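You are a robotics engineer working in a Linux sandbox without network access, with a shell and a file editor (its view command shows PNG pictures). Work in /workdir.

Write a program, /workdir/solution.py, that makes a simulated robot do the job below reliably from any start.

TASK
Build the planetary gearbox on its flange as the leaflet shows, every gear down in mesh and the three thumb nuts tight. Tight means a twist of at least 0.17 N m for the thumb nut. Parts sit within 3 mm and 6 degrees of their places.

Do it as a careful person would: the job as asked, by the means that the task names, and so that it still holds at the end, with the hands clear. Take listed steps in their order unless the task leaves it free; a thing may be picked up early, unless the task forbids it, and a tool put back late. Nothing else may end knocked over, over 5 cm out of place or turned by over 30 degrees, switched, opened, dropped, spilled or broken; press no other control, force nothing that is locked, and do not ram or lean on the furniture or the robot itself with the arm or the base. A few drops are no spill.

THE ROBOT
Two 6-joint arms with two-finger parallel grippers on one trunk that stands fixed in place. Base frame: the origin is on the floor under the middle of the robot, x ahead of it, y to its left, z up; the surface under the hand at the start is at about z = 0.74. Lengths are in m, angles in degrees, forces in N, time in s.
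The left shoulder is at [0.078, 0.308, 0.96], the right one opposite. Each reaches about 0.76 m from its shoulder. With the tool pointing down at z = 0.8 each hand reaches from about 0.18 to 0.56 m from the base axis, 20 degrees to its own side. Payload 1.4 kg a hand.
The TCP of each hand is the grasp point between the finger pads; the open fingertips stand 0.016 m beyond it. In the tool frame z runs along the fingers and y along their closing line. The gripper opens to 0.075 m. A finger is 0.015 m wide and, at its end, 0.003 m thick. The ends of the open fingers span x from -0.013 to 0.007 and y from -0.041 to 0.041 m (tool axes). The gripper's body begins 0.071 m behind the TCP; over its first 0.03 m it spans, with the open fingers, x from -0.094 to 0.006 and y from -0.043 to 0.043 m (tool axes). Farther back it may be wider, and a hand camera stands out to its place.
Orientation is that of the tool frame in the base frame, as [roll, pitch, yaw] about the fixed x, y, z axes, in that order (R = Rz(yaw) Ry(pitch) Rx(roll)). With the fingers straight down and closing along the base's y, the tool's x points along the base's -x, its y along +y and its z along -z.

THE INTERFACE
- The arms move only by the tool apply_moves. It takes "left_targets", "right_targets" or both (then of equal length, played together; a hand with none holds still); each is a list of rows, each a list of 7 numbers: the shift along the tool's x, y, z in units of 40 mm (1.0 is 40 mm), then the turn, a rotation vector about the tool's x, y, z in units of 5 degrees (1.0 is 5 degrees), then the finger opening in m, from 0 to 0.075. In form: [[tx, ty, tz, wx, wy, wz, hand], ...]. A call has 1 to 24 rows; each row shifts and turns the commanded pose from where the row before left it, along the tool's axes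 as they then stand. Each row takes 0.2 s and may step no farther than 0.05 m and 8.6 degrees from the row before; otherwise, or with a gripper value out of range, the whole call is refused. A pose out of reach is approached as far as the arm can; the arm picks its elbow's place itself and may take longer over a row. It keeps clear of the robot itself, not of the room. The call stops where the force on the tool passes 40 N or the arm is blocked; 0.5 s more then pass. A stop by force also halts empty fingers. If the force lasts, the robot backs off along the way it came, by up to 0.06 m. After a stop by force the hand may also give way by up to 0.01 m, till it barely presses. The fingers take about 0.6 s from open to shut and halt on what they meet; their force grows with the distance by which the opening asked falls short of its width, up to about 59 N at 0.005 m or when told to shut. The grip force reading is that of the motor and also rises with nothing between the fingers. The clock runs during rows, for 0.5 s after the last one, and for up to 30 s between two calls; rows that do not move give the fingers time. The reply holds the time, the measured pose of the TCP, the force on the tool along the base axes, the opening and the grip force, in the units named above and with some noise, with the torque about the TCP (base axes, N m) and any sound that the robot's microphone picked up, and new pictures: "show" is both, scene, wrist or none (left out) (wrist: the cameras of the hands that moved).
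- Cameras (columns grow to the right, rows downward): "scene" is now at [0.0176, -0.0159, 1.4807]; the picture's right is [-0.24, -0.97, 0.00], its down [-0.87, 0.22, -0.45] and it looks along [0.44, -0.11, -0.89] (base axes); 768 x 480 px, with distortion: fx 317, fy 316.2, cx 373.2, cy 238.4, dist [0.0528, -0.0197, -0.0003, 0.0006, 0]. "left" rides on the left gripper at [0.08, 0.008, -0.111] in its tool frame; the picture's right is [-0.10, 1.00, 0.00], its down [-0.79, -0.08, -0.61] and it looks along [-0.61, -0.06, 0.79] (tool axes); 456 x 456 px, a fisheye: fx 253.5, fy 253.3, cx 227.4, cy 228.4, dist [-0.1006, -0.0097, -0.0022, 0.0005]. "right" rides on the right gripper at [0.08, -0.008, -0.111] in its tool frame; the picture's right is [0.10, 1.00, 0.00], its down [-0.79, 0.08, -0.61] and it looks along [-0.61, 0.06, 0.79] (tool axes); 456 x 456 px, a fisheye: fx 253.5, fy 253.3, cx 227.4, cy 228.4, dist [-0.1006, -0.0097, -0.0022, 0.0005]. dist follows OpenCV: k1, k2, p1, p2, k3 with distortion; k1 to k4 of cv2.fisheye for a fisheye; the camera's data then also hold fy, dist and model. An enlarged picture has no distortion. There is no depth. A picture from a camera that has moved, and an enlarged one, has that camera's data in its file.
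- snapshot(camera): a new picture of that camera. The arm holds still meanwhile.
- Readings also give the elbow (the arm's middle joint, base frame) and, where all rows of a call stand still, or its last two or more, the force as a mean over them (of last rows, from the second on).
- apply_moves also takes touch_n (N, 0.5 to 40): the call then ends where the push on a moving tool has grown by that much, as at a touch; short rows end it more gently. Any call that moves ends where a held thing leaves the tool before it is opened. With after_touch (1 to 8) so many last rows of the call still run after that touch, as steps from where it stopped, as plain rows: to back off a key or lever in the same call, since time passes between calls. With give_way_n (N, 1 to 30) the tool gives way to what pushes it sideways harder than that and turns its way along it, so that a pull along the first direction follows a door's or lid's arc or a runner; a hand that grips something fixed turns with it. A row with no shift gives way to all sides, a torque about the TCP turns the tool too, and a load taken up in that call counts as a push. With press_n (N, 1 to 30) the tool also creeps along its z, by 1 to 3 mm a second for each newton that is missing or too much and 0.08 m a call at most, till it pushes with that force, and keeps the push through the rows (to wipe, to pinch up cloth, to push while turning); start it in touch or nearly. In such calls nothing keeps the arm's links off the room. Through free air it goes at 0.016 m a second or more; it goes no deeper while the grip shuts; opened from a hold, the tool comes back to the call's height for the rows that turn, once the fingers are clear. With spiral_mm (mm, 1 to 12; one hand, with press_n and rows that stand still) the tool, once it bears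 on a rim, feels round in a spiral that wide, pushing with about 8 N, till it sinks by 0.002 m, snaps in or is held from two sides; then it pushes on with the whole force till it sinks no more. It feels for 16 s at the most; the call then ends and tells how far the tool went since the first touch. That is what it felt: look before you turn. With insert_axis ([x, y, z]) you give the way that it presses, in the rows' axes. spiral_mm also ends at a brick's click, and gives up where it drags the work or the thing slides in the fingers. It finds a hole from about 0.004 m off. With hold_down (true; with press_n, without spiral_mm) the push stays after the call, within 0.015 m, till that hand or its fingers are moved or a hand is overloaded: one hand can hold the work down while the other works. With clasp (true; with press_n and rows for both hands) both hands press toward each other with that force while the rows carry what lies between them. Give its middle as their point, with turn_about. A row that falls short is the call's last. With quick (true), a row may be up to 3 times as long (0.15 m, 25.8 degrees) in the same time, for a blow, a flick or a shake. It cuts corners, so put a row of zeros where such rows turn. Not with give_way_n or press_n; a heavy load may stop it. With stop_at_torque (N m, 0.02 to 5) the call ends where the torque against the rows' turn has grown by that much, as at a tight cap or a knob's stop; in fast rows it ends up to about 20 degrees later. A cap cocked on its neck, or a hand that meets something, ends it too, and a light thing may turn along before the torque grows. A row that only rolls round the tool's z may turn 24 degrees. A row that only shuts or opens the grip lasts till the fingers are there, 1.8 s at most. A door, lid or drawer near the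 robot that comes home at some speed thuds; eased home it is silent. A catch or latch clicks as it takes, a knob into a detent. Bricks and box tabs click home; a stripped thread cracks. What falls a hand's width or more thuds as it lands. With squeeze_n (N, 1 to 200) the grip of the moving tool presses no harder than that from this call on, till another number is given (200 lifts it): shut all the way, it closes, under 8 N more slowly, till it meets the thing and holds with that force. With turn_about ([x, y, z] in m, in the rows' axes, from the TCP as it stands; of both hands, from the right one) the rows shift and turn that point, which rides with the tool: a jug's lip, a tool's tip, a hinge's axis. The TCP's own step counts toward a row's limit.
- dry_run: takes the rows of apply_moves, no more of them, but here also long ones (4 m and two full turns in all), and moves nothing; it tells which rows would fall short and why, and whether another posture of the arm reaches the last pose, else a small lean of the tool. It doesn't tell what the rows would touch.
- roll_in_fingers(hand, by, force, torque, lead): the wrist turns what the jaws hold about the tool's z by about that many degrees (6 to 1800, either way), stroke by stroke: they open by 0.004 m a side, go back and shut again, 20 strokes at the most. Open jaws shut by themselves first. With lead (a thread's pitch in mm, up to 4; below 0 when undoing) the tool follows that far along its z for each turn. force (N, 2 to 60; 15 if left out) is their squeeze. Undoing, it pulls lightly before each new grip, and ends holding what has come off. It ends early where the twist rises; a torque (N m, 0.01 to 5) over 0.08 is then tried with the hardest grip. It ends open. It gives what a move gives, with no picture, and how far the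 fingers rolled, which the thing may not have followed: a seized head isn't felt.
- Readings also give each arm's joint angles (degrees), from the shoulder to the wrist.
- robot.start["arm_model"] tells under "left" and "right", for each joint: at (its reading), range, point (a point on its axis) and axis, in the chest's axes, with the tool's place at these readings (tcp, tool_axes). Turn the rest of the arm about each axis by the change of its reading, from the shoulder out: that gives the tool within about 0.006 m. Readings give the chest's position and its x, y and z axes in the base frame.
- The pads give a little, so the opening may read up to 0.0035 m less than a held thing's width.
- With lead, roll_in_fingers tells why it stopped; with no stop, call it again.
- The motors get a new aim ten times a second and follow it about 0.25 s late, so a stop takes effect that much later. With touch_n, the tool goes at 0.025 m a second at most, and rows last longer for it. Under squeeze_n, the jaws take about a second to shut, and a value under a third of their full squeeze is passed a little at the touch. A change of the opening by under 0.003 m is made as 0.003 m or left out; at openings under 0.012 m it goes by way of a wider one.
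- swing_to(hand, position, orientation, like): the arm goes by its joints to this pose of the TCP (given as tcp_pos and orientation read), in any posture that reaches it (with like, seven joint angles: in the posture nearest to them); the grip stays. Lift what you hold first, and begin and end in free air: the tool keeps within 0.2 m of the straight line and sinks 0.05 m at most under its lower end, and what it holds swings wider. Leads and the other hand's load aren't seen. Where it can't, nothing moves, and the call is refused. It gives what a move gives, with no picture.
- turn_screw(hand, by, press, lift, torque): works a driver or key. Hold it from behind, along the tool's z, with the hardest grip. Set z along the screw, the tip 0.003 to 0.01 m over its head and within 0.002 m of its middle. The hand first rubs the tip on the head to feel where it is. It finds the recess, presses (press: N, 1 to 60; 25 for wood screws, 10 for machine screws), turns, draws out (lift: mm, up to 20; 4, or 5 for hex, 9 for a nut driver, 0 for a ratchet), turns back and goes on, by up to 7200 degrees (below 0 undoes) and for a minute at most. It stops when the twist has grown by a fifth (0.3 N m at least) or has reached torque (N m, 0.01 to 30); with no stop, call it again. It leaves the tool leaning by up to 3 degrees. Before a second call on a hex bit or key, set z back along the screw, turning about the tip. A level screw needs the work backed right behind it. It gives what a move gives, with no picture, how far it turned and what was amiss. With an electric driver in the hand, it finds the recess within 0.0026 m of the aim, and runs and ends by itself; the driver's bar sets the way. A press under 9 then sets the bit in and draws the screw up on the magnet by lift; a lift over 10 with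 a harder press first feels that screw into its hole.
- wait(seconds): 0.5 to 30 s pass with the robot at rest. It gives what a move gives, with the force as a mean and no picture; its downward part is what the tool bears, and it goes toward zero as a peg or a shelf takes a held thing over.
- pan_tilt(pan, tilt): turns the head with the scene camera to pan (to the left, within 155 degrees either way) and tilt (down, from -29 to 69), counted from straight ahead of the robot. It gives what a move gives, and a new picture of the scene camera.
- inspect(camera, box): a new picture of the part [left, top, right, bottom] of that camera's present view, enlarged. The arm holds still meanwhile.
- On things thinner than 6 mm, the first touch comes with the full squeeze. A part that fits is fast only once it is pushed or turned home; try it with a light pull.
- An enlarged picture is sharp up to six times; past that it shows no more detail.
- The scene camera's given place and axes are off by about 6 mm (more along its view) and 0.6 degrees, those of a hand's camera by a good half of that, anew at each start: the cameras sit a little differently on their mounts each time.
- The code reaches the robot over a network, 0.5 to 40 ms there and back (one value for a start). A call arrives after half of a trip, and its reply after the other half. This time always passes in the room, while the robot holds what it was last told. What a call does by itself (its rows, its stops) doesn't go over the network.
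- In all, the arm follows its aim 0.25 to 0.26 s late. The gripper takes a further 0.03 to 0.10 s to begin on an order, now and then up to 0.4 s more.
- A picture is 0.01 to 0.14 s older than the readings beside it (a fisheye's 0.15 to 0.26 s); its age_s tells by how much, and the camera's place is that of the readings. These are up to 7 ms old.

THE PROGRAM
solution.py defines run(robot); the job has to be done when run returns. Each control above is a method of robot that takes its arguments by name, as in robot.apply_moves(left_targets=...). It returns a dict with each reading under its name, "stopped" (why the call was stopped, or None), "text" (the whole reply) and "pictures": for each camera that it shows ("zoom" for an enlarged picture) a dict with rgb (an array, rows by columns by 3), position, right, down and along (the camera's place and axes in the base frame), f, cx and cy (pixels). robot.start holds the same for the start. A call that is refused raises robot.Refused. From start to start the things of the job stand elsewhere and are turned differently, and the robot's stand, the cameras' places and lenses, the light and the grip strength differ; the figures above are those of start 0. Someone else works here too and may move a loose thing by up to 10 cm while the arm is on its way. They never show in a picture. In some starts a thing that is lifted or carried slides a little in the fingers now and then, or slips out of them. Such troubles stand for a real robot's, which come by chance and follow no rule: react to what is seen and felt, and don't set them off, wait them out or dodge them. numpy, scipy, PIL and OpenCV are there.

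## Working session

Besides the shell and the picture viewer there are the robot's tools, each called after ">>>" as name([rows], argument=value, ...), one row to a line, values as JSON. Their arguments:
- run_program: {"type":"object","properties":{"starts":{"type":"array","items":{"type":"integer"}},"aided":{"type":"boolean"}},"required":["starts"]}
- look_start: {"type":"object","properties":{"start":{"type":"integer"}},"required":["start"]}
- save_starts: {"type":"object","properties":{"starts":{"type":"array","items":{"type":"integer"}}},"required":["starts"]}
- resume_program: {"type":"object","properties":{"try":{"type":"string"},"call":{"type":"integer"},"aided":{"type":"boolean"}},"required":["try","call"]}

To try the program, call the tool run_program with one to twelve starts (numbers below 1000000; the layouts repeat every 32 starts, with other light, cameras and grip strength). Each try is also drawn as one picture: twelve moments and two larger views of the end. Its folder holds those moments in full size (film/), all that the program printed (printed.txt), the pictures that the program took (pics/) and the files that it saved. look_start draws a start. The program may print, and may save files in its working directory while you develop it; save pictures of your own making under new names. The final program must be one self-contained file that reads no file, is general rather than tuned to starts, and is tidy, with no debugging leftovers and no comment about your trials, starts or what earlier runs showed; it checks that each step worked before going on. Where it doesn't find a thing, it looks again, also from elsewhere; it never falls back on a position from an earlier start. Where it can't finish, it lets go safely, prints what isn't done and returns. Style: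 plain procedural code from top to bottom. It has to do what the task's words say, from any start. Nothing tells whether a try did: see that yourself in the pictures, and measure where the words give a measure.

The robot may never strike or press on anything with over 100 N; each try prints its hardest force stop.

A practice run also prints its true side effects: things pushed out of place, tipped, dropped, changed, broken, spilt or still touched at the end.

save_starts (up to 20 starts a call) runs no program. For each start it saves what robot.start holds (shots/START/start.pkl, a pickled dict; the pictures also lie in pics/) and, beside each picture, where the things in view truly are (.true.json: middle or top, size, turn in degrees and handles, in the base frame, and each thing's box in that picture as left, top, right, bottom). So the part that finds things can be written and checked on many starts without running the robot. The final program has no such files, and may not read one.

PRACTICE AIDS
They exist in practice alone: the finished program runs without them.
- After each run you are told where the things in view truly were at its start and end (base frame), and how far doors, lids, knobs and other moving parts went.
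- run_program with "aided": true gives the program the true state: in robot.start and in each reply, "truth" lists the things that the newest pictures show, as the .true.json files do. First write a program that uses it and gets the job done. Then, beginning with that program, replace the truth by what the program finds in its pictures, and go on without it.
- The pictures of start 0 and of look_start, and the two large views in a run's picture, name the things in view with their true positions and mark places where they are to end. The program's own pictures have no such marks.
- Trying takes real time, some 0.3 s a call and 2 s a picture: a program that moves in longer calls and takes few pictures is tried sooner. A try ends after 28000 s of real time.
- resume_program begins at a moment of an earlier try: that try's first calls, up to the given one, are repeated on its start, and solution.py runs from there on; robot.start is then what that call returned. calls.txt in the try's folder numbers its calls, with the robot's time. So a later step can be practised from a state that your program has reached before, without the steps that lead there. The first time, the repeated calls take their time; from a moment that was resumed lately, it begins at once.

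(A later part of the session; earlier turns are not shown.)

```bash
cd /workdir; cat src/60_plan.py
```

```text
# ---------------------------------------------------------------- keeping clear, and choosing grips and places

PAD = np.array([-0.5, 0.0, 16.0])
# The gripper's body, its camera and the wrist, as boxes in the tool's frame with some room round them.
HAND_BOXES = np.array([[(-100, -50, -101), (12, 50, -66)], [(8, -38, -160), (112, 38, -88)], [(-100, -55, -300), (15, 55, -101)]], float)
# For each kind: how far from its axis it is gripped, how high the fingertips are for building it in and for moving it, its width there.
GRIP = {"flange": (49, 27, 27, 5), "bush": (0, 11, 7, 38), "blue": (0, 19, 19, 58), "orange": (0, 17, 13, 58),
        "ring": (39.3, 15.5, 13, 9.5), "planet": (0, 10, 4, 26.3), "red": (0, 26, 26, 9.8), "cover": (0, 16.5, 16.5, 26),
        "nut": (0, 4.5, 3, 23.6)}
BUILDING_LEANS = (0, 8, 16)
MOVING_LEANS = (0, 10, 20, 28, 36, 43, 50)
# How far from upright a part may be let go and still come to stand.
LEEWAY = {"blue": 5, "orange": 12}
work = {"spot": None, "setbacks": 0, "unsure": True, "lost": []}
dice = np.random.default_rng(0)


def corners_of(boxes):
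    return np.array([(x, y, z) for low, high in boxes for x in (low[0], high[0]) for y in (low[1], high[1]) for z in (low[2], high[2])])


def obstacles(p=None, skip=None):
    near = [apply(thing["T"], SHAPES[thing["kind"]]["skin"]) for thing in things if thing["where"] != "hand" and thing is not skip]
    points = np.vstack(near + [np.zeros((1, 3))])
    return points if p is None else points[norm(points[:, :2] - p[:2]) < np.clip(130 + 2 * (points[:, 2] - p[2]), 130, 350)]


def load_boxes(arm):
    if not arm["held"]:
        return np.zeros((0, 2, 3))
    points = apply(arm["hold"], SHAPES[arm["held"]["kind"]]["skin"])
    return np.array([[points.min(0), points.max(0)]])


def lowest(T, width, load=()):
    """How high above the table the lowest point of the hand and its load is."""
    fingers = [(x, side * width / 2, z) for z, back, front, _, _ in FINGER for x in (back, front) for side in (1, -1)]
    return apply(T, np.vstack([fingers, corners_of([*HAND_BOXES, *load])]))[:, 2].min() - TABLE


def clearance(T, width, points, load=()):
    """How far the hand at T, opened to width, stays from the points."""
    if len(points) == 0:
        return 99.0
    P = apply(inverse(T), points)
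    back, front, inner, outer = (np.interp(-P[:, 2], -FINGER[:, 0], FINGER[:, k]) for k in (1, 2, 3, 4))
    across = np.abs(P[:, 1]) - width / 2
    gaps = np.stack([np.maximum(0.72 * (back - P[:, 0]), P[:, 0] - front), np.maximum(inner - across, across - outer),
                     np.maximum(P[:, 2] - 16, -70 - P[:, 2])], 1)
    return min(norm(gap.clip(0)).min() for gap in [gaps] + [np.maximum(low - P, P - high) for low, high in [*HAND_BOXES, *load]])


def route(arm, T, height, pull, climb):
    """Joint angles to T by way of poses that high above the table and that far drawn in, or None. It climbs to T from that far off."""
    here, stations = tool_now(arm), [arm["now"]]
    way = difference(T, here) * [1, 1, 0, 1, 1, 1]
    ahead = [nudged(here, way * (1 - climb / norm(way[:2])))] if 0 < climb < norm(way[:2]) else []
    for U in [here, *ahead, T] if height else ():
        lift = max(0, height - lowest(U, arm["grip"], load_boxes(arm))) * UP
        for inward in sorted(range(0, 400, 20), key=lambda inward: abs(inward - pull - 5)):
            q = reachable(arm, shifted(U, lift - polar(np.clip(distance_from(arm, U[:3, 3]) - 280, 0, inward), bearing(arm, U[:3, 3]))))
            if q is not None:
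                stations.append(q)
                break
    stations.append(reachable(arm, T))
    if stations[-1] is None:
        return None
    return [q for a, b in zip(stations, stations[1:]) if np.abs(a - b).max() > 0.2 * DEG or b is stations[-1] for q in joint_path(arm, a, b)]


def travel(arm, T, grip=None, alone=True):
    """Takes the hand to T by the lowest way that keeps clear of everything, with the other arm parked."""
    for other in arms.values():
        if alone and other is not arm:
            park(other)
    regain_aim(arm)
    points, load = obstacles(), load_boxes(arm)
    width = arm["width"] if grip is None else grip
    room_at = lambda U: min(clearance(U, width, points, load), lowest(U, width, load))
    wanted, best = min(14, room_at(tool_now(arm)) - 2, room_at(T) - 2), (-99, None)
    low_ways = [(height, 0, climb) for height in (50, 70) for climb in (140, 190, 240)] if arm["held"] and lowest(T, width, load) > 90 else []
    for height, pull, climb in low_ways + [(0, 0, 0), (75, 0, 0), (135, 0, 0), (135, 80, 0), (160, 200, 0)]:
        path = route(arm, T, height, pull, climb)
        if path is None:
            raise RuntimeError("a pose is out of reach")
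        poses = [true_pose(arm, (a + b) / 2) for a, b in zip(path, path[1:])] + [true_pose(arm, q) for q in path]
        away = np.array([min(norm(U[:3, 3] - T[:3, 3]), norm(U[:3, 3] - tool_now(arm)[:3, 3])) for U in poses])
        spare = (np.array([room_at(U) - 3 * (not clear_of_trunk(U)) for U in poses]) - np.minimum(wanted + 0.3 * away, 20)).min()
        best = max(best, (spare, path), key=lambda option: option[0])
        if spare >= 0:
            break
    trace("   travel", arm["hand"], height, pull, climb, "spare", float(best[0]), "rows", len(best[1]), T[:3, 3])  #DBG
    arm["parked"] = False
    if drive(arm, best[1], grip):
        raise RuntimeError("the arm was stopped on its way")
    relax(arm)


def park(arm):
    """Swings an arm out to its side, away from the other one and out of the head's view."""
    if not arm["parked"]:
        if not things:
            drive(arm, joint_path(arm, arm["now"], reachable(arm, tool_pose(out_from(arm, 230, bearing(arm, tool_now(arm)[:3, 3]), 990), heading_of(tool_now(arm))))))
        travel(arm, tool_pose(out_from(arm, 240, arm["side"] * 65 * DEG, 960), arm["side"] * 65 * DEG), alone=False)
        arm["parked"] = True


def grips(kind, leans, building):
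    """The tool's poses in a part's frame at which it can be gripped, each with its lean."""
    radius, height = GRIP[kind][0], GRIP[kind][1 if building else 2]
    for heading in (np.arange(15, 360, 30) if kind == "planet" else np.arange(5, 360, 10)) * DEG:
        ways = THIRDS if kind == "flange" else (heading + 90 * DEG, heading - 90 * DEG) if radius else (0,)
        for way in ways:
            for lean in np.array(leans) * DEG:
                yield tool_pose(polar(radius, way, height + 7 * abs(np.sin(lean))), heading, lean) @ frame(-PAD), lean


def all_grips(kind):
    """As grips, from all sides, for a part that does not stand."""
    radius, middle = GRIP[kind][0], np.mean(GRIP[kind][1:3]) + 4.5
    for heading in (np.arange(15, 360, 30) if kind == "planet" else np.arange(5, 360, 10)) * DEG:
        for way in (heading + 90 * DEG, heading - 90 * DEG) if radius else (0,):
            for lean in np.arange(-170, 181, 10) * DEG:
                for height in middle + np.array([0, -3, 3]):
                    yield tool_pose(polar(radius, way, height), heading, lean) @ frame((-2.5, 0, -12)), lean


def room_round(thing):
    return 3.5 if thing["where"] == "work" else 6


def opening_for(kind, room):
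    return min(OPEN, max(14, GRIP[kind][3] + 2 * room))


def pose_cost(arm, T, width, points, known):
    """How awkward a pose of the hand is; infinite where it would touch something or is plainly out of reach."""
    wrist = apply(T, [-44, 0, -240])
    way = bearing(arm, wrist)
    stretch, twist = norm(wrist - out_from(arm, 20, way, arm["points"][1][2])), abs(wrap(heading_of(T) - way))
    if stretch > 520 or twist > 108 * DEG or distance_from(arm, T[:3, 3]) < 230:
        return np.inf
    key = (T[:3] * [200, 200, 200, 1]).round().tobytes()
    if key not in known:
        known[key] = clearance(shifted(T, 3.5 * UP), width, points) if lowest(T, width) > 1 else 0
    if known[key] < 2.5:
        return np.inf
    return (max(0, stretch - 450) / 40) ** 2 + (twist / (70 * DEG)) ** 2 + (max(0, 9 - known[key]) / 3) ** 2


def can_work_at(arm, T, lift):
    return all(reachable(arm, shifted(T, d)) is not None for d in (lift * UP, polar(4, bearing(arm, T[:3, 3]), -4)))


def whim():
    """A random extra cost, so that after repeated setbacks another way is tried."""
    return 8 * dice.random() * (work["setbacks"] > 1)


def plan_transfer(thing, seats, leans, building, hands=HANDS, lift=30):
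    """The best arm, grip and seat for taking a thing to one of the seats, given as (cost, pose), or None."""
    kind, options, known = thing["kind"], [], {}
    here = obstacles(thing["T"][:3, 3])
    there = {S[:3, 3].round().tobytes(): S[:3, 3] for _, S in seats}
    there = {key: obstacles(p, thing) for key, p in there.items()}
    for hand in hands:
        arm = arms[hand]
        for G, lean in grips(kind, leans, building):
            cost = pose_cost(arm, thing["T"] @ G, opening_for(kind, room_round(thing)), here, known) + (lean / ((14 if building else 30) * DEG)) ** 2
            if cost < np.inf:
                options.append((cost + 0.5 * arm["parked"] + whim(), hand, G))
    plans = []
    for cost, hand, G in sorted(options, key=lambda option: option[0]):
        if plans and cost + min(extra for extra, _ in seats) > plans[0][0]:
            break
        arm, ends = arms[hand], []
        if not can_work_at(arm, thing["T"] @ G, 30):
            continue
        for extra, S in seats:
            if not plans or cost + extra < plans[0][0]:
                ends.append((cost + extra + pose_cost(arm, S @ G, opening_for(kind, 3.5), there[S[:3, 3].round().tobytes()], known), S))
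        for total, S in sorted(ends, key=lambda end: end[0])[:6]:
            if total < (plans[0][0] if plans else np.inf) and can_work_at(arm, S @ G, lift):
                plans = [(total, arm, G, S)]
    return plans[0][1:] if plans else None


def plan_righting(thing, hands):
    """As plan_transfer, for standing a part up at a free place, or else for laying it there with its top toward the arm."""
    kind, options, known = thing["kind"], [], {}
    here, leeway, lying = obstacles(thing["T"][:3, 3]), LEEWAY.get(kind, 22) * DEG, min(tilt_of(thing["T"]), 90 * DEG)
    for G, lean in all_grips(kind):
        T = thing["T"] @ G
        for hand in hands if T[2, 2] < -0.5 and abs(T[2, 1]) < 0.45 else ():
            cost = pose_cost(arms[hand], T, opening_for(kind, room_round(thing)), here, known) + (T[2, 1] / 0.2) ** 2 + (T[2, 0] / 0.5) ** 2 + whim()
            for last_lean in np.arange(-40, 41, 10) * DEG if cost < np.inf else ():
                left = abs(wrap(last_lean - lean))
                extra = 2 * (left / leeway) ** 2 if left < leeway else 14 + abs(left - lying) / (2 * DEG)
                if extra < 22:
                    options.append((cost + extra + (last_lean / (30 * DEG)) ** 2, hand, G, last_lean, left < leeway))
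    places, best = [(cost, p, obstacles(p, thing)) for cost, p in free_places(thing)[:30]], (np.inf, None)
    for cost, hand, G, lean, stands in sorted(options, key=lambda option: option[0]):
        arm = arms[hand]
        if cost + 1 > best[0]:
            break
        for extra, p, there in places if can_work_at(arm, thing["T"] @ G, 30) else ():
            for twist in np.arange(-90, 91, 30) * DEG if cost + extra < best[0] else ():
                S = resting_pose(kind, p, (tool_pose(p, bearing(arm, p) + twist, lean) @ inverse(G))[:3, :3])
                astray = 0 if stands else abs(wrap(np.arctan2(S[1, 2], S[0, 2]) - bearing(arm, p) - np.pi))
                total = cost + extra + astray / (30 * DEG) + pose_cost(arm, S @ G, opening_for(kind, 6), there, known)
                if total < best[0] and can_work_at(arm, S @ G, 30):
                    best = (total, (arm, G, S))
    return best[1]


def distance_to_way(P, a, b):
    """How far the points P lie, seen from above, from the line between a and b."""
    P, a, way = P[..., :2], a[:2], (b - a)[:2]
    return norm(P - a - np.clip((P - a) @ way / max(way @ way, 1e-9), 0, 1)[..., None] * way)


def in_the_way(P):
    """For each loose thing, whether it would hinder bringing the flange to each of the points P and building there."""
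    start = the("flange")[0]["T"][:3, 3]
    loose = [thing for thing in things if thing["where"] == "table" and thing["kind"] not in ("flange", "leaflet")]
    middles, sizes = np.array([middle_of(thing) for thing in loose]).reshape(-1, 3), np.array([SIZE[thing["kind"]] for thing in loose])
    return loose, np.array([distance_to_way(middles, start, p) < sizes + (78 if norm(p - start) > 1 else 0) for p in P])


def choose_work_spot():
    """A place for the flange where an upright hand reaches all of it, with few parts to move out of its way."""
    start = the("flange")[0]["T"][:3, 3]
    P = np.vstack([start, GRID[:200:5, 305:560:5].reshape(-1, 3)])
    near, far = np.sort([distance_from(arm, P) for arm in arms.values()], axis=0)
    P, near, far = (x[(room_to_edge(P) > 85) & (P[:, 0] > 335) & (near > 300) & (near < 395)] for x in (P, near, far))
    loose, hinders = in_the_way(P)
    effort = np.array([1.0 if thing["kind"] in GRIP else 1e3 for thing in loose])
    cost = ((near - 355).clip(0) / 22) ** 2 + ((far - 420).clip(0) / 50) ** 2 + hinders @ effort + norm(P - start) / 150
    return P[cost.argmin()]


def free_places(thing):
    """Free places on the table for a thing, as (cost, point), the cheaper the better it can be built in from there."""
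    P, size = GRID[:270:7, 130:730:7].reshape(-1, 3), SIZE[thing["kind"]]
    room = np.minimum(room_to_edge(P) + 8, distance_to_way(P, the("flange")[0]["T"][:3, 3], work["spot"]) - 72) - size
    for other in things:
        if other["kind"] == "leaflet":
            x, y, _ = apply(inverse(other["T"]), P).T
            room = np.minimum(room, np.maximum(-x, np.abs(y) - 210) - 30 - size)
        elif other is not thing and other["where"] == "table":
            room = np.minimum(room, norm(P[:, :2] - middle_of(other)[:2]) - SIZE[other["kind"]] - size)
    cost = np.min([((distance_from(arm, P) - 420).clip(0) / 22) ** 2 + ((300 - distance_from(arm, P)).clip(0) / 15) ** 2 for arm in builders(thing)], axis=0)
    cost = cost + ((40 - room).clip(0) / 10) ** 2 + norm(P - thing["T"][:3, 3]) / 300
    places = []
    for k in np.argsort(np.where(room > 16, cost, np.inf))[:(room > 16).sum()]:
        if all(norm(P[k] - p) > 45 for _, p in places) and len(places) < 60:
            places.append((cost[k], P[k]))
    return places


def builders(thing):
    """The arms that are near enough to the work spot to build a thing in."""
    nearest, other = sorted(arms.values(), key=lambda arm: distance_from(arm, work["spot"]))
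    fit = distance_from(other, work["spot"]) < 465 and thing.get("moves", 0) < 1
    return [nearest, other] if fit else [nearest]
```

```bash
cd /workdir; cat src/70_handle.py
```

```text
# ---------------------------------------------------------------- taking, moving and putting down

def allowed(across, height, tilt, yaw):
    return np.array([across, across, height, tilt * DEG, tilt * DEG, yaw * DEG])


def set_grip(arm, opening):
    """Moves the fingers and waits till they are still."""
    relax(arm, 5, opening)
    for _ in range(3):
        if abs(arm["width"] - opening) < 1.5 or (opening == 0 and arm["squeeze"] > 25):
            break
        relax(arm, 3)


def rise(arm, height):
    for share in (1, 0.7, 0.4, 0.2):
        if go_straight(arm, shifted(tool_now(arm), share * height * UP), 9):
            break
    relax(arm)


def forget(thing):
    """Notes that a part has to be looked for anew, first round where it was last."""
    for arm in arms.values():
        if arm["held"] is thing:
            thing["T"], arm["held"] = true_pose(arm, arm["a moment ago"]) @ arm["hold"], None
    if thing["kind"] != "flange":
        things[:] = [other for other in things if other is not thing]
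        work["lost"].append(thing)
        scene["empty"] += [(thing["kind"], thing["T"][:3, 3])] * (thing["where"] == "table")


def lose(thing, why):
    forget(thing)
    raise RuntimeError(f"the {thing['kind']} {why}")


def stands(thing):
    return thing["where"] == "table" and tilt_of(thing["T"]) < DEG


def find_loose(arm, thing):
    """Measures a thing that is not held, whether it stands on the table or not. Returns its pose as the hand sees it."""
    if stands(thing):
        view = locate(arm, thing, 8 if arm["landmark"] is thing else 14) or locate(arm, thing, 35)
        if view is None:
            lose(thing, "is not where it was")
        if thing["kind"] in TWO_FACED: trace("FACE", thing["kind"], [refine([view], group_of(thing), U, U, allowed(3, 3, 2, 5), neighbours(thing))[1] for U in (view["seen at"], turned_over(thing["kind"], view["seen at"]))], [t["tilt"] for t in CUR["truth"] or [] if norm(np.array(t["centre"][:2]) * 1000 - thing["T"][:2, 3]) < 25])  #DBG
        return level(view["seen at"]) @ frame((view["seen at"][2, 3] - TABLE) * UP)
    view = look(arm, middle_of(thing), max(SIZE[thing["kind"]], HEIGHT[thing["kind"]] * 0.6) + 14)
    poses = spun(thing["T"], PERIOD.get(thing["kind"], 0) / 2 * DEG, 10 * DEG)
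    T, _, _ = search([view], group_of(thing), poses, disc_of_shifts(12, 2), 2, allowed(8, 4, 8, 8), neighbours(thing), 5)
    T, support, _ = refine([view], group_of(thing), T, T, allowed(8, 4, 8, 8), neighbours(thing))
    if thing["kind"] not in PERIOD:
        T = T @ upright(yaw=yaw_of(inverse(T) @ thing["T"]))
    trace("find", thing["kind"], support, difference(T, thing["T"]) / SC, "tilt", tilt_of(T) / DEG)  #DBG
    trace_fit(view, group_of(thing), T, neighbours(thing), support, "find")  #DBG
    if support < LEAST_SUPPORT:
        lose(thing, "is not where it was")
    thing["T"] = T
    return T


def above(arm, T, thing, gap):
    """The pose T raised till the fingertips are gap higher than a thing's top, or as far as the arm can."""
    top = apply(thing["T"], SHAPES[thing["kind"]]["skin"])[:, 2].max()
    lift = top + gap - apply(T, PAD)[2]
    for inward in range(0, 100, 10):
        U = shifted(T, lift * UP - polar(inward, bearing(arm, T[:3, 3])))
        if reachable(arm, U) is not None:
            return U
    raise RuntimeError(f"the {thing['kind']} is out of reach")


def close_on(arm, thing, G):
    """Brings the open fingers round a thing at the grip G and shuts them."""
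    kind = thing["kind"]
    roomy = clearance(thing["T"] @ G, opening_for(kind, 8), obstacles(thing["T"][:3, 3])) > 5
    travel(arm, above(arm, thing["T"] @ G, thing, 12), opening_for(kind, 8 if roomy else min(5, room_round(thing))))
    seen_at = find_loose(arm, thing)
    T = seen_at @ G
    if norm((T - tool_now(arm))[:2, 3]) > 2.5:
        go_straight(arm, shifted(T, min(tool_now(arm)[2, 3] - T[2, 3], 30) * UP), 8, hold=0)
    if not go_straight(arm, T, 6):
        raise RuntimeError(f"the hand could not get down to the {kind}")
    relax(arm)
    if tool_now(arm)[2, 3] - T[2, 3] > 4.5:
        raise RuntimeError(f"the fingers landed on something by the {kind}")
    settle(arm, T, PAD, allowed(1.8, 1.1, 1.2, 3))
    set_grip(arm, 0)
    trace("grip", kind, "width", arm["width"], "squeeze", arm["squeeze"], difference(tool_now(arm), T) / SC)  #DBG
    if abs(arm["width"] - GRIP[kind][3]) > 4:
        set_grip(arm, opening_for(kind, 8))
        raise RuntimeError(f"the fingers did not close on the {kind}")
    return seen_at


def take(arm, thing, G):
    seen_at = close_on(arm, thing, G)
    # The pads draw the part to the middle between them and set it parallel to them.
    off = inverse(tool_now(arm)) @ seen_at @ G
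    arm["hold"] = frame((off[0, 3], 0, off[2, 3]), turn((0, turn_vector(off[:3, :3])[1], 0))) @ inverse(G)
    height = max(30, STUD_TOP + 8 - apply(seen_at, SHAPES[thing["kind"]]["skin"])[:, 2].min() + TABLE) if thing["where"] == "work" else 30
    arm["held"], arm["landmark"], thing["where"] = thing, None, "hand"
    rise(arm, height)
    check_hold(arm)


def check_grip(arm):
    if arm["width"] < EMPTY:
        lose(arm["held"], "slipped out of the fingers")


def check_hold(arm):
    """Measures how the held part sits in the fingers. Returns whether it could be made out."""
    check_grip(arm)
    thing, tool = arm["held"], tool_now(arm)
    kind = thing["kind"]
    thing["T"] = before = tool @ arm["hold"]
    view = look(arm, middle_of(thing), max(SIZE[kind], HEIGHT[kind] * 0.6) + 6)
    view = dict(view, blockers=view["blockers"][:1])
    others = neighbours(thing)
    T, support, _ = search([view], group_of(thing), spun(before, 2 * DEG, 2 * DEG), disc_of_shifts(2.5, 0.8), 0.8, allowed(2, 2, 2, 4), others, tries=2)
    if support < LEAST_SUPPORT + 0.15:
        pivot = tool @ frame(PAD - 5 * UP)
        poses = [U for a in np.arange(-20, 21, 5) * DEG for U in spun(pivot @ frame(R=turn((0, a, 0))) @ inverse(pivot) @ before, 10 * DEG * (kind in PERIOD), 5 * DEG)]
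        wide = search([view], group_of(thing), poses, disc_of_shifts(8, 1.6, (-6, -3, 0, 3)), 1.6, allowed(4, 3, 4, 5), others, tries=4)
        T, support = wide[:2] if wide[1] > support + 0.03 else (T, support)
    if kind not in PERIOD:
        T = T @ upright(yaw=yaw_of(inverse(T) @ before))
    trace("hold", kind, "sup", support, "change", difference(T, before) / SC, "tilt", tilt_of(T) / DEG)  #DBG
    trace_fit(view, group_of(thing), T, others, support, "hold")  #DBG
    if support > LEAST_SUPPORT - 0.1:
        thing["T"], arm["hold"] = T, inverse(tool) @ T
    return support > LEAST_SUPPORT - 0.1


def lower(arm, T, stride, swing=None, entry=np.inf):
    """Lowers the hand toward T stride by stride, pressing lightly where it is held up. Returns how far above T it ends.

    With swing it also wiggles the held part there, round in a circle and so far about its axis; less so at the entry's height."""
    stuck = 0
    while True:
        check_grip(arm)
        left = tool_now(arm)[2, 3] - T[2, 3]
        if left < 0.5 or (left < 2.3 and stuck) or stuck >= (2 if swing is None else 3 if left > entry - 2 else 5):
            return left
        goal = shifted(T, max(left - (min(5 + stuck, 7) if stuck else stride), -3.5) * UP)
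        path = straight_path(arm, shifted(T, left * UP), goal, arm["now"], 4)
        if path and stuck > 1:
            for a in np.arange(10) * 45 * DEG:
                d = np.r_[polar(1.0, a), 0, 0, swing * np.sin(a)] * stuck * (a < 400 * DEG)
                q = joints_for(arm, nudged(goal @ arm["hold"], d) @ inverse(arm["hold"]), path[-1])
                path += [] if q is None else [q, q]
        if path is None or drive(arm, path, free=False):
            raise RuntimeError("the hand was stopped on its way down")
        gained = left - (tool_now(arm)[2, 3] - T[2, 3])
        stuck = stuck + 1 if gained < 0.45 * min(stride, left + 1, 5) else 0
        trace("   lower", "left", float(left - gained), "stuck", stuck, difference(tool_now(arm) @ arm["hold"], T @ arm["hold"])[[0, 1, 3, 4, 5]] / SC[[0, 1, 3, 4, 5]], "F", arm["force"])  #DBG


def let_go(arm, where, room):
    thing = arm["held"]
    thing["T"], thing["where"], arm["held"] = tool_now(arm) @ arm["hold"], where, None
    set_grip(arm, opening_for(thing["kind"], room))
    return thing


def put_down(arm, S):
    kind = arm["held"]["kind"]
    travel(arm, shifted(S @ inverse(arm["hold"]), 22 * UP))
    known = check_hold(arm)
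    T = S @ inverse(arm["hold"])
    if reachable(arm, T) is None or lowest(T, arm["width"]) < 0.5:
        T = shifted(tool_now(arm), -min(lowest(tool_now(arm), arm["width"]) - 1, apply(arm["held"]["T"], SHAPES[kind]["skin"])[:, 2].min() - TABLE) * UP)
    go_straight(arm, shifted(T, (9 if known else 18) * UP), 6)
    lower(arm, shifted(T, -10 * UP), 6)
    relax(arm)
    thing = let_go(arm, "table", 6)
    thing["T"] = level(S) if tilt_of(S) < LEEWAY.get(kind, 22) * DEG else S
    rise(arm, HEIGHT[kind] - GRIP[kind][2] + 20)
    find_loose(arm, thing)


def set_aside(arm):
    """Puts what the hand holds down at a free place, upright if the hand can lean that far."""
    thing = arm["held"]
    check_hold(arm)
    G = inverse(arm["hold"])
    lean = np.arctan2(-G[2, 0], -G[2, 2])
    for share in (1, 0.5, 0):
        for _, p in free_places(thing):
            points = obstacles(p)
            for twist in np.array([0, 30, -30, 60, -60, 90, -90]) * DEG:
                S = resting_pose(thing["kind"], p, (tool_pose(p, bearing(arm, p) + twist, share * lean) @ arm["hold"])[:3, :3])
                T = shifted(S @ G, np.clip(2 - lowest(S @ G, OPEN), 0, 5) * UP)
                if pose_cost(arm, T, opening_for(thing["kind"], 6), points, {}) < 10 and can_work_at(arm, T, 30):
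                    return put_down(arm, S)
    raise RuntimeError(f"no free place was found for the {thing['kind']}")


def look_first(arm, thing, G):
    travel(arm, above(arm, thing["T"] @ G, thing, 35), OPEN)
    find_loose(arm, thing)


def shift_thing(thing):
    """Moves a thing to a free place from which it can better be built in."""
    def plan(hands):
        seats = [(cost, upright(*p, yaw + yaw_of(thing["T"]))) for cost, p in free_places(thing) for yaw in np.arange(0, 360, 30) * DEG]
        found = tilt_of(thing["T"]) < 15 * DEG and plan_transfer(thing, seats, MOVING_LEANS, False, hands)
        found = found or plan_righting(thing, hands)
        if found is None:
            raise RuntimeError(f"no way was found to move the {thing['kind']}")
        return found
    arm, G, _ = plan(HANDS)
    look_first(arm, thing, G)
    arm, G, S = plan([arm["hand"]])
    trace("SHIFT", thing["kind"], arm["hand"], thing["T"][:2, 3], "to", S[:2, 3], "lean", tilt_of(G @ frame(R=POINTING_DOWN)) / DEG, "tilt", tilt_of(thing["T"]) / DEG, "to", tilt_of(S) / DEG)  #DBG
    take(arm, thing, G)
    put_down(arm, S)
    thing["moves"] = thing.get("moves", 0) + 1


def draw_flange():
    """Draws the flange over the table to the work spot by its foremost stud."""
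    flange, options, known = the("flange")[0], [], {}
    way, points = (work["spot"] - flange["T"][:3, 3]), obstacles(flange["T"][:3, 3])
    for arm in arms.values():
        for G, lean in grips("flange", MOVING_LEANS, False):
            G = shifted(G, STAGE_HEIGHT * len(the("ring", "stack")) * UP + HEIGHT["cover"] / 2 * len(the("cover", "stack")) * UP)
            T = flange["T"] @ G
            ahead = unit(way[:2]) @ unit((apply(T, PAD) - flange["T"][:3, 3])[:2])
            cost = pose_cost(arm, T, opening_for("flange", 8), points, known) + 6 * (1 - ahead) + (lean / (30 * DEG)) ** 2 + whim()
            options.append((cost + 2 * (1 - abs(np.cos(heading_of(T) - np.arctan2(way[1], way[0])))), arm["hand"], G))
    for cost, hand, G in sorted(options, key=lambda option: option[0]):
        arm = arms[hand]
        if cost == np.inf:
            raise RuntimeError("the flange is out of reach")
        if can_work_at(arm, flange["T"] @ G, 90) and reachable(arm, shifted(flange["T"] @ G, unit(way) * min(norm(way), 90))) is not None:
            break
    trace("DRAW", hand, flange["T"][:2, 3], "to", work["spot"][:2], "lean", tilt_of(G @ frame(R=POINTING_DOWN)) / DEG)  #DBG
    close_on(arm, flange, G)
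    held_at = tool_now(arm)
    for _ in range(int(norm(way) / 30) + 3):
        way, begin = work["spot"] - flange["T"][:3, 3], tool_now(arm)
        stud = apply(begin, PAD) - flange["T"][:3, 3]
        if norm(way) < 22 or abs(way[:2] @ unit(stud[:2])) < 6:
            break
        goal = frame(np.r_[begin[:2, 3] + (unit(way) * min(norm(way), 40))[:2], held_at[2, 3]], held_at[:3, :3])
        arrived = pull_to(arm, goal)
        move_thing(flange, shifted(flange["T"], (tool_now(arm) - begin)[:3, 3] * [1, 1, 0]))
        fit_drawn_flange(arm, flange)
        if not arrived:
            break
    relax(arm, 4)
    regain_aim(arm)
    set_grip(arm, opening_for("flange", 8))
    rise(arm, STUD_TOP - GRIP["flange"][1] + 15)
    set_landmark(arm, flange, 8, 10 * DEG)
    find_loose(arm, flange)


def pull_to(arm, T):
    """Moves toward T against a load, letting the aim run ahead of the joints by as much as it takes. Returns whether it got there."""
    most, distances = np.array([5, 6, 8, 20, 20, 10]) * DEG, [np.inf] * 4
    for _ in range(12):
        left = difference(T, tool_now(arm))
        distances.append(norm(left[:2]))
        if distances[-1] < 4:
            return True
        if distances[-5] - distances[-1] < 2:
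            break
        left[:2] *= min(1, 9 / norm(left[:2]))
        q = joints_for(arm, nudged(tool_now(arm), left), arm["now"])
        if q is None:
            break
        aim = arm["now"] + (arm["aim"] + q - 2 * arm["now"]).clip(-most, most)
        if not clear_of_trunk(shifted(read_pose(arm, aim), [10, 0, 0])):
            break
        if send(arm, [(aim + arm["aim"]) / 2, aim, aim]):
            raise RuntimeError("the flange would not slide")
        trace("   pull", difference(T, tool_now(arm)) / SC, "lead", (arm["aim"] - arm["now"]) / DEG)  #DBG
    return False


def fit_drawn_flange(arm, flange):
    view = look(arm, middle_of(flange), 90)
    T, support, _ = search([view], group_of(flange), spun(flange["T"], 30 * DEG, 3.5 * DEG), disc_of_shifts(28, 3.5), 3.5, allowed(20, 4, 3, 20))
    trace("drawn", support, T[:3, 3], "tilt", tilt_of(T) / DEG)  #DBG
    trace_fit(view, group_of(flange), T, [], support)  #DBG
    if support > 0.45:
        move_thing(flange, level(T))
```

```bash
cd /workdir; cat src/80_build.py src/85_nuts.py
```

```text
# ---------------------------------------------------------------- building the gearbox

STEPS = ["bush", "blue", "ring"] + ["planet"] * 3 + ["orange", "ring"] + ["planet"] * 3 + ["red", "cover"] + ["nut"] * 3
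# The height of a part's underside above the table at home in the first stage (a nut's at the thread), and how deep it goes in.
HOME = {"bush": 10.4, "blue": 6.0, "ring": 20.0, "planet": 36.0, "orange": 38.0, "red": 62.0, "cover": 72.0, "nut": 92.0}
DEPTH = {"bush": 9.6, "blue": 22.0, "planet": 16.0, "orange": 16.0, "red": 18.0}
TURNS_FREELY = ("bush", "blue", "nut")
ORANGE_TEETH = 15 * DEG


def next_kind():
    return (STEPS + [None])[len(stack())]


def top_carrier():
    carriers = the("blue", "stack") + the("orange", "stack")
    return carriers[-1] if carriers else None


def meshed_planet(carrier, ring, third):
    """The pose of a planet on one of a carrier's pins with its teeth in the gaps of a ring's."""
    way, gap = yaw_of(carrier) + third, yaw_of(ring)
    return frame(apply(carrier, polar(PIN_RADIUS, third)) * [1, 1, 0] + (ring[2, 3] + HOME["planet"] - HOME["ring"]) * UP, turn((0, 0, 3 * gap - 2 * way)))


def seats_for(kind):
    """All poses in which the next part of this kind is at home, and how far above them it first meets the work."""
    F, rings = the("flange")[0]["T"], the("ring", "stack")
    centre = shifted(F, HOME[kind] * UP)
    if kind == "planet":
        taken_pins = [planet["third"] for planet in the("planet", "stack") if planet["carrier"] is top_carrier()]
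        homes = [meshed_planet(top_carrier()["T"], rings[-1]["T"], third) for third in THIRDS if third not in taken_pins]
    elif kind in ("orange", "red"):
        teeth = 4 * yaw_of(top_carrier()["T"]) - 3 * yaw_of(rings[-1]["T"]) + 15 * DEG - ORANGE_TEETH * (kind == "orange")
        homes = [upright(*top_carrier()["T"][:2, 3], centre[2, 3], teeth)]
    elif kind == "nut":
        studs = [centre @ frame(polar(STUD_RADIUS, third)) for third in THIRDS]
        homes = [S for S in studs if all(norm((S - nut["T"])[:2, 3]) > 20 for nut in the("nut", "stack"))]
    elif kind == "blue":
        homes = [upright(*the("bush")[0]["T"][:2, 3], centre[2, 3])]
    else:
        homes = [shifted(centre, STAGE_HEIGHT * len(rings) * (kind == "ring") * UP)]
    step = 10 if kind in TURNS_FREELY else 120 if kind in ("ring", "cover") else 30
    seats = [S @ upright(yaw=yaw * DEG) for S in homes for yaw in range(0, 360, step)]
    return seats, DEPTH.get(kind, TABLE + STUD_TOP - seats[0][2, 3])


def nearest_seat(kind, T):
    seats, depth = seats_for(kind)
    S = min(seats, key=lambda S: norm((S - T)[:2, 3]) + abs(wrap(yaw_of(S) - yaw_of(T))) / DEG / 10)
    return (upright(*S[:3, 3], yaw_of(T)) if kind in TURNS_FREELY else S), depth


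def see_work(arm, view=None):
    """Measures the flange and how the top carrier stands. Returns the view, and what takes the model's frame to the hand's."""
    flange = the("flange")[0]
    view = locate(arm, flange, 4 if arm["landmark"] is flange else 10, view) or locate(arm, flange, 30)
    if view is None:
        raise RuntimeError("the flange is not where it was")
    local = view["seen at"] @ inverse(flange["T"])
    carrier = top_carrier()
    if carrier and not the("cover", "stack"):
        planets = [planet for planet in the("planet", "stack") if planet["carrier"] is carrier]
        others = [(SHAPES[thing["kind"]], local @ thing["T"]) for thing in [flange] + stack() if not any(thing is own for own in [carrier] + planets)]
        group = [(SHAPES[carrier["kind"]], np.eye(4))] + [(HUB, inverse(carrier["T"]) @ planet["T"]) for planet in planets]
        fit, support, _ = search([view], group, spun(local @ carrier["T"], 24 * DEG, 2 * DEG), disc_of_shifts(1, 0.7), 0.8, allowed(0.5, 0.3, 0.4, 1.5), others, 2)
        trace("   carrier", support, difference(inverse(local) @ fit, carrier["T"]) / SC)  #DBG
        trace_fit(view, group, fit, others, support)  #DBG
        if support > 0.4:
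            fit = inverse(local) @ fit
            carrier["T"] = upright(*fit[:2, 3], carrier["T"][2, 3], yaw_of(fit))
            for planet in planets:
                planet["T"] = meshed_planet(carrier["T"], the("ring", "stack")[-1]["T"], planet["third"])
    return view, local


def aim_at_seat(arm, near):
    """Looks at the work and the held part. Returns the tool's pose with that part at home, the seat, and its depth."""
    thing = arm["held"]
    if not check_hold(arm):
        raise RuntimeError(f"the {thing['kind']} can't be made out in the fingers")
    local = see_work(arm)[1]
    S, depth = nearest_seat(thing["kind"], near)
    return local @ S @ inverse(arm["hold"]), S, depth


def over_work(arm, T):
    """The pose T raised till the hand and its load clear the studs, and drawn in if the arm can't get that high."""
    lift = max(0, STUD_TOP + 16 - lowest(T, arm["width"], load_boxes(arm))) * UP
    for inward in range(0, 100, 10):
        U = shifted(T, lift - polar(inward, bearing(arm, T[:3, 3])))
        if reachable(arm, U) is not None:
            return U
    raise RuntimeError("the work is out of reach")


def line_up(arm, S, offset):
    """Brings the held part just over its seat, so that turning the shoulder alone takes it in. Returns as aim_at_seat."""
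    T, S, depth = aim_at_seat(arm, S)
    underside = arm["hold"][:3, 3]
    for _ in range(4):
        entry = shifted(T, depth * UP + offset)
        q = joints_for(arm, entry, arm["now"])
        if q is None:
            raise RuntimeError("the work is out of reach")
        hover = true_pose(arm, q - np.eye(6)[1] * 5.5 / distance_from(arm, entry[:3, 3]))
        miss = difference(hover, tool_now(arm))
        if norm(miss[:2]) > 3 or abs(miss[2]) > 3 or norm(miss[3:]) > 2 * DEG:
            if miss[2] < -25:
                go_straight(arm, shifted(hover, -miss[2] * 0.8 * UP), 8, hold=0)
            if not go_straight(arm, hover, 7):
                raise RuntimeError("the hand could not get down to the work")
            relax(arm)
            T, S, depth = aim_at_seat(arm, S)
        elif settle(arm, entry, underside, allowed(0.45, 0.45, 0.9, 0.45 if arm["held"]["kind"] in ("ring", "cover") else 1.5), 1) > 2:
            T, S, depth = aim_at_seat(arm, S)
        else:
            break
    return T, S, depth


def dip(arm, T):
    """Turns the shoulder alone till the tool would be as low as T."""
    drop = (tool_now(arm)[2, 3] - T[2, 3]) / -jacobian(arm, arm["now"])[2, 1]
    aims = [leading_aim(arm, arm["now"] + np.eye(6)[1] * drop * share, np.eye(6)[1]) for share in (0.2, 0.5, 0.8, 1, 1, 1)]
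    if send(arm, aims):
        raise RuntimeError("the hand was stopped on its way down")


def note_built(thing, S):
    thing["T"], thing["where"] = S, "stack"
    if thing["kind"] == "planet":
        thing["carrier"] = top_carrier()
        thing["third"] = min(THIRDS, key=lambda third: norm((apply(top_carrier()["T"], polar(PIN_RADIUS, third)) - S[:3, 3])[:2]))
    things[:] = [other for other in things if other is not thing] + [thing]


def fit_in(arm, S):
    """Puts the held part on its seat and lets go."""
    kind = arm["held"]["kind"]
    travel(arm, over_work(arm, S @ inverse(arm["hold"])))
    felt = np.zeros(3)
    for offset in [np.zeros(3)] * 3 + [polar(0.8, way * DEG) for way in (0, 180, 90, 270)]:
        T, S, depth = line_up(arm, S, felt + offset)
        sight = (tool_now(arm) @ arm["mount"])[:3, 3] - (T @ arm["hold"])[:3, 3] - depth * UP
        dip(arm, shifted(T, (depth - 3) * UP))
        trace("   dipped", float(tool_now(arm)[2, 3] - T[2, 3] - depth), difference(tool_now(arm) @ arm["hold"], T @ arm["hold"]) / SC)  #DBG
        left = lower(arm, T, 7 if depth < 25 else 12, (0.5 if kind in ("ring", "cover") else 2.5) * DEG, depth)
        trace("FIT", kind, "left", float(left), "of", float(depth))  #DBG
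        if left < (4.5 if kind in ("planet", "orange", "red") else 2.5):
            break
        if abs(left - depth) < 3.5:
            # Pictures misjudge mostly the distance along the line of sight, and the height of the touch shows by how much.
            felt = sight / sight[2] * np.clip(left - depth + 0.2, -1.5, 1.8)
        relax(arm)
        go_straight(arm, shifted(T, (depth + 6) * UP), 6)
        relax(arm)
    else:
        raise RuntimeError(f"the {kind} would not go in")
    relax(arm)
    thing = let_go(arm, "work", 3.5)
    note_built(thing, S)
    go_straight(arm, shifted(T, 8 * UP), 5, hold=0)
    go_straight(arm, over_work(arm, T), 10)
    relax(arm)
    return thing


def check_seated(arm, thing):
    """Makes sure that a part that was just built in is down on its seat."""
    view, local = see_work(arm)
    kind = thing["kind"]
    others = [(SHAPES[other["kind"]], local @ other["T"]) for other in the("flange") + stack() if other is not thing]
    poses = spun(local @ thing["T"], {"blue": 20, "orange": 16, "planet": 10, "red": 15}.get(kind, 0) * DEG, 4 * DEG)
    T, support, _ = search([view], group_of(thing), poses, disc_of_shifts(2.5, 1.2, np.arange(-3, 20.0, 1.5)), 1.2, allowed(1, 5, 1.5, 3), others)
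    off = difference(inverse(local) @ T, thing["T"])
    trace("SEATED", kind, "sup", support, off / SC)  #DBG
    trace_fit(view, group_of(thing), T, others, support, "seated")  #DBG
    if support < LEAST_SUPPORT - 0.12:
        lose(thing, "is not in its place")
    if off[2] > 4.5:
        thing["T"], thing["where"] = inverse(local) @ T, "work"
        raise RuntimeError(f"the {kind} is not down in its place")
    thing["T"] = nudged(thing["T"], off * [1, 1, 0, 0, 0, kind in PERIOD])


def plan_building(kind, parts, hands=HANDS):
    seats, depth = seats_for(kind)
    for thing in parts:
        leans = BUILDING_LEANS if stands(thing) else (-16, -8) + BUILDING_LEANS
        plan = plan_transfer(thing, [(0, S) for S in seats], leans, True, hands, depth + 14)
        if plan:
            return (thing, *plan)
    return None


def build_next():
    """Does one piece of the next step: builds its part in, or else moves it to where that can be done."""
    kind = next_kind()
    parts = the(kind, "work") or sorted(the(kind, "table"), key=lambda thing: min(distance_from(arm, thing["T"][:3, 3]) for arm in builders({"kind": kind})))
    if not parts:
        raise RuntimeError(f"no {kind} was found")
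    plan = plan_building(kind, parts)
    if plan:
        thing, arm, G, _ = plan
        look_first(arm, thing, G)
        plan = plan_building(kind, [thing], [arm["hand"]])
        parts = [thing]
    if not plan or (whim() > 6.5 and stands(parts[0])):
        return shift_thing(parts[0])
    thing, arm, G, S = plan
    trace("BUILD", len(stack()), kind, arm["hand"], thing["T"][:2, 3], "lean", tilt_of(G @ frame(R=POINTING_DOWN)) / DEG, "twist", wrap(heading_of(S @ G) - bearing(arm, S[:3, 3])) / DEG)  #DBG
    take(arm, thing, G)
    check_seated(arm, fit_in(arm, S))


# ---------------------------------------------------------------- screwing the nuts down

PITCH, NUT_DOWN = 0.8, 87.0
FULL_TWIST = 105 * DEG
TIGHT = 0.3  # N m


def at_nut(arm, p, twist):
    """The tool's pose for turning the nut whose underside is at p, facing away from the arm's foot by twist."""
    return tool_pose(p + 6.0 * UP, bearing(arm, p) + twist) @ frame(-PAD)


def stroke(arm, p, twist, to, press=0.0):
    """Turns the hand round the nut at p from one twist to another. Returns the reading of the torque against it."""
    path = [arm["now"]]
    for share in eased(int(abs(to - twist) / (7.5 * DEG))):
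        path.append(joints_for(arm, at_nut(arm, p, twist + (to - twist) * share), path[-1]))
        if path[-1] is None:
            raise RuntimeError("a nut is out of reach")
    if drive(arm, path[1:], free=not press, press=press):
        raise RuntimeError("the hand was stopped at a nut")
    trace("   stroke %.0f" % ((to - twist) / DEG), (difference(tool_now(arm), at_nut(arm, p, to)) / SC)[[0, 1, 2, 5]], "lead", (arm["aim"] - arm["now"]) / DEG, "M", float(arm["moment"][2]), "F", arm["force"])  #DBG
    return arm["moment"][2]


def see_nut(arm, p):
    """Finds the nut near p. Returns its place, and its height above the table, which the stud's tip in its bore shows."""
    view, group = look(arm, p + 8 * UP, 24), [(SHAPES["nut"], np.eye(4))]
    T, support, _ = search([view], group, [frame(p)], disc_of_shifts(10, 1), 1, allowed(4, 1, 0.7, 3))
    tip, tip_support, _ = search([view], [(TIP, np.eye(4))], [T @ frame(13.5 * UP)], np.outer(np.arange(-4, 4, 0.25), T[:3, 2]), 0.3,
                                 allowed(0.15, 3, 0.1, 0.1), [(SHAPES["nut"], T)])
    trace_fit(view, group, T, [], support, "nut")  #DBG
    trace_fit(view, [(TIP, np.eye(4))], tip, [(SHAPES["nut"], T)], tip_support, "tip")  #DBG
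    trace("NUT height", float(STUD_TOP - (inverse(T) @ tip)[2, 3]), "sup", support, tip_support, T[:3, 3] - p, [(t["centre"], t["yaw"]) for t in CUR["truth"] or [] if t["name"] == "gearbox flange"])  #DBG
    if support < 0.35 or tip_support < 0.45:
        raise RuntimeError("a nut can't be made out on its stud")
    return T[:3, 3], STUD_TOP - (inverse(T) @ tip)[2, 3]


def tighten(arm, p, friction):
    """Turns the gripped nut in small steps, bearing down so that the gearbox stays put. Returns the last twist, and whether it got tight."""
    twist, torques = FULL_TWIST, [0.0]
    while twist > -FULL_TWIST + 12 * DEG and min(torques[-2:]) < TIGHT:
        step = (12 if max(torques[-2:]) < 0.09 else 4) * DEG
        torques.append(stroke(arm, p, twist, twist - step, np.clip(10 + 35 * max(torques), 10, 19)) - friction)
        twist -= step
    return twist, min(torques[-2:]) >= TIGHT


def screw_down(nut):
    """Runs a nut down its thread stroke by stroke, and tightens it."""
    p = nut["T"][:3, 3]
    able = [arm for arm in arms.values() if all(can_work_at(arm, at_nut(arm, p, twist), 15) for twist in (-FULL_TWIST, 0, FULL_TWIST))]
    if not able:
        raise RuntimeError("a nut is out of reach")
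    arm = min(able, key=lambda arm: abs(distance_from(arm, p) - 350))
    trace("SCREW", arm["hand"], p, float(distance_from(arm, p)))  #DBG
    travel(arm, over_work(arm, at_nut(arm, p, FULL_TWIST)), opening_for("nut", 10))
    p = apply(see_work(arm)[1], nut["T"][:3, 3])
    floor = p[2] - (nut["T"][2, 3] - TABLE)
    if not go_straight(arm, at_nut(arm, p, FULL_TWIST), 6):
        raise RuntimeError("the hand could not get down to a nut")
    readings = nut.setdefault("readings", [])
    for _ in range(20):
        relax(arm)
        p, height = see_nut(arm, p)
        p[2], nut["T"][2, 3] = floor + height, TABLE + height
        if nut.get("tight"):
            break
        settle(arm, at_nut(arm, p, FULL_TWIST), PAD, allowed(1.2, 1.6, 0.9, 4))
        set_grip(arm, 0)
        if abs(arm["width"] - GRIP["nut"][3]) > 4:
            raise RuntimeError("the fingers did not close on a nut")
        friction = np.median(readings) if len(readings) > 2 else 0.1
        if height < NUT_DOWN + 0.45 or (readings and readings[-1] > friction + 0.14):
            twist, nut["tight"] = tighten(arm, p, friction)
        else:
            twist = max(-FULL_TWIST, FULL_TWIST - (height - NUT_DOWN - 0.2) / PITCH * 2 * np.pi)
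            readings.append(stroke(arm, p, FULL_TWIST, twist, 8))
        relax(arm)
        regain_aim(arm)
        set_grip(arm, opening_for("nut", 10))
        p = np.r_[apply(tool_now(arm), PAD)[:2], p[2]]
        if not nut.get("tight"):
            stroke(arm, p, twist, FULL_TWIST)
    rise(arm, 35)
    set_landmark(arm, the("flange")[0], 6, 8 * DEG)
    if not nut.get("tight"):
        raise RuntimeError("a nut would not get tight")
    if height > NUT_DOWN + 1.5:
        nut["tight"] = False
        raise RuntimeError("a nut jams before it is down")
```

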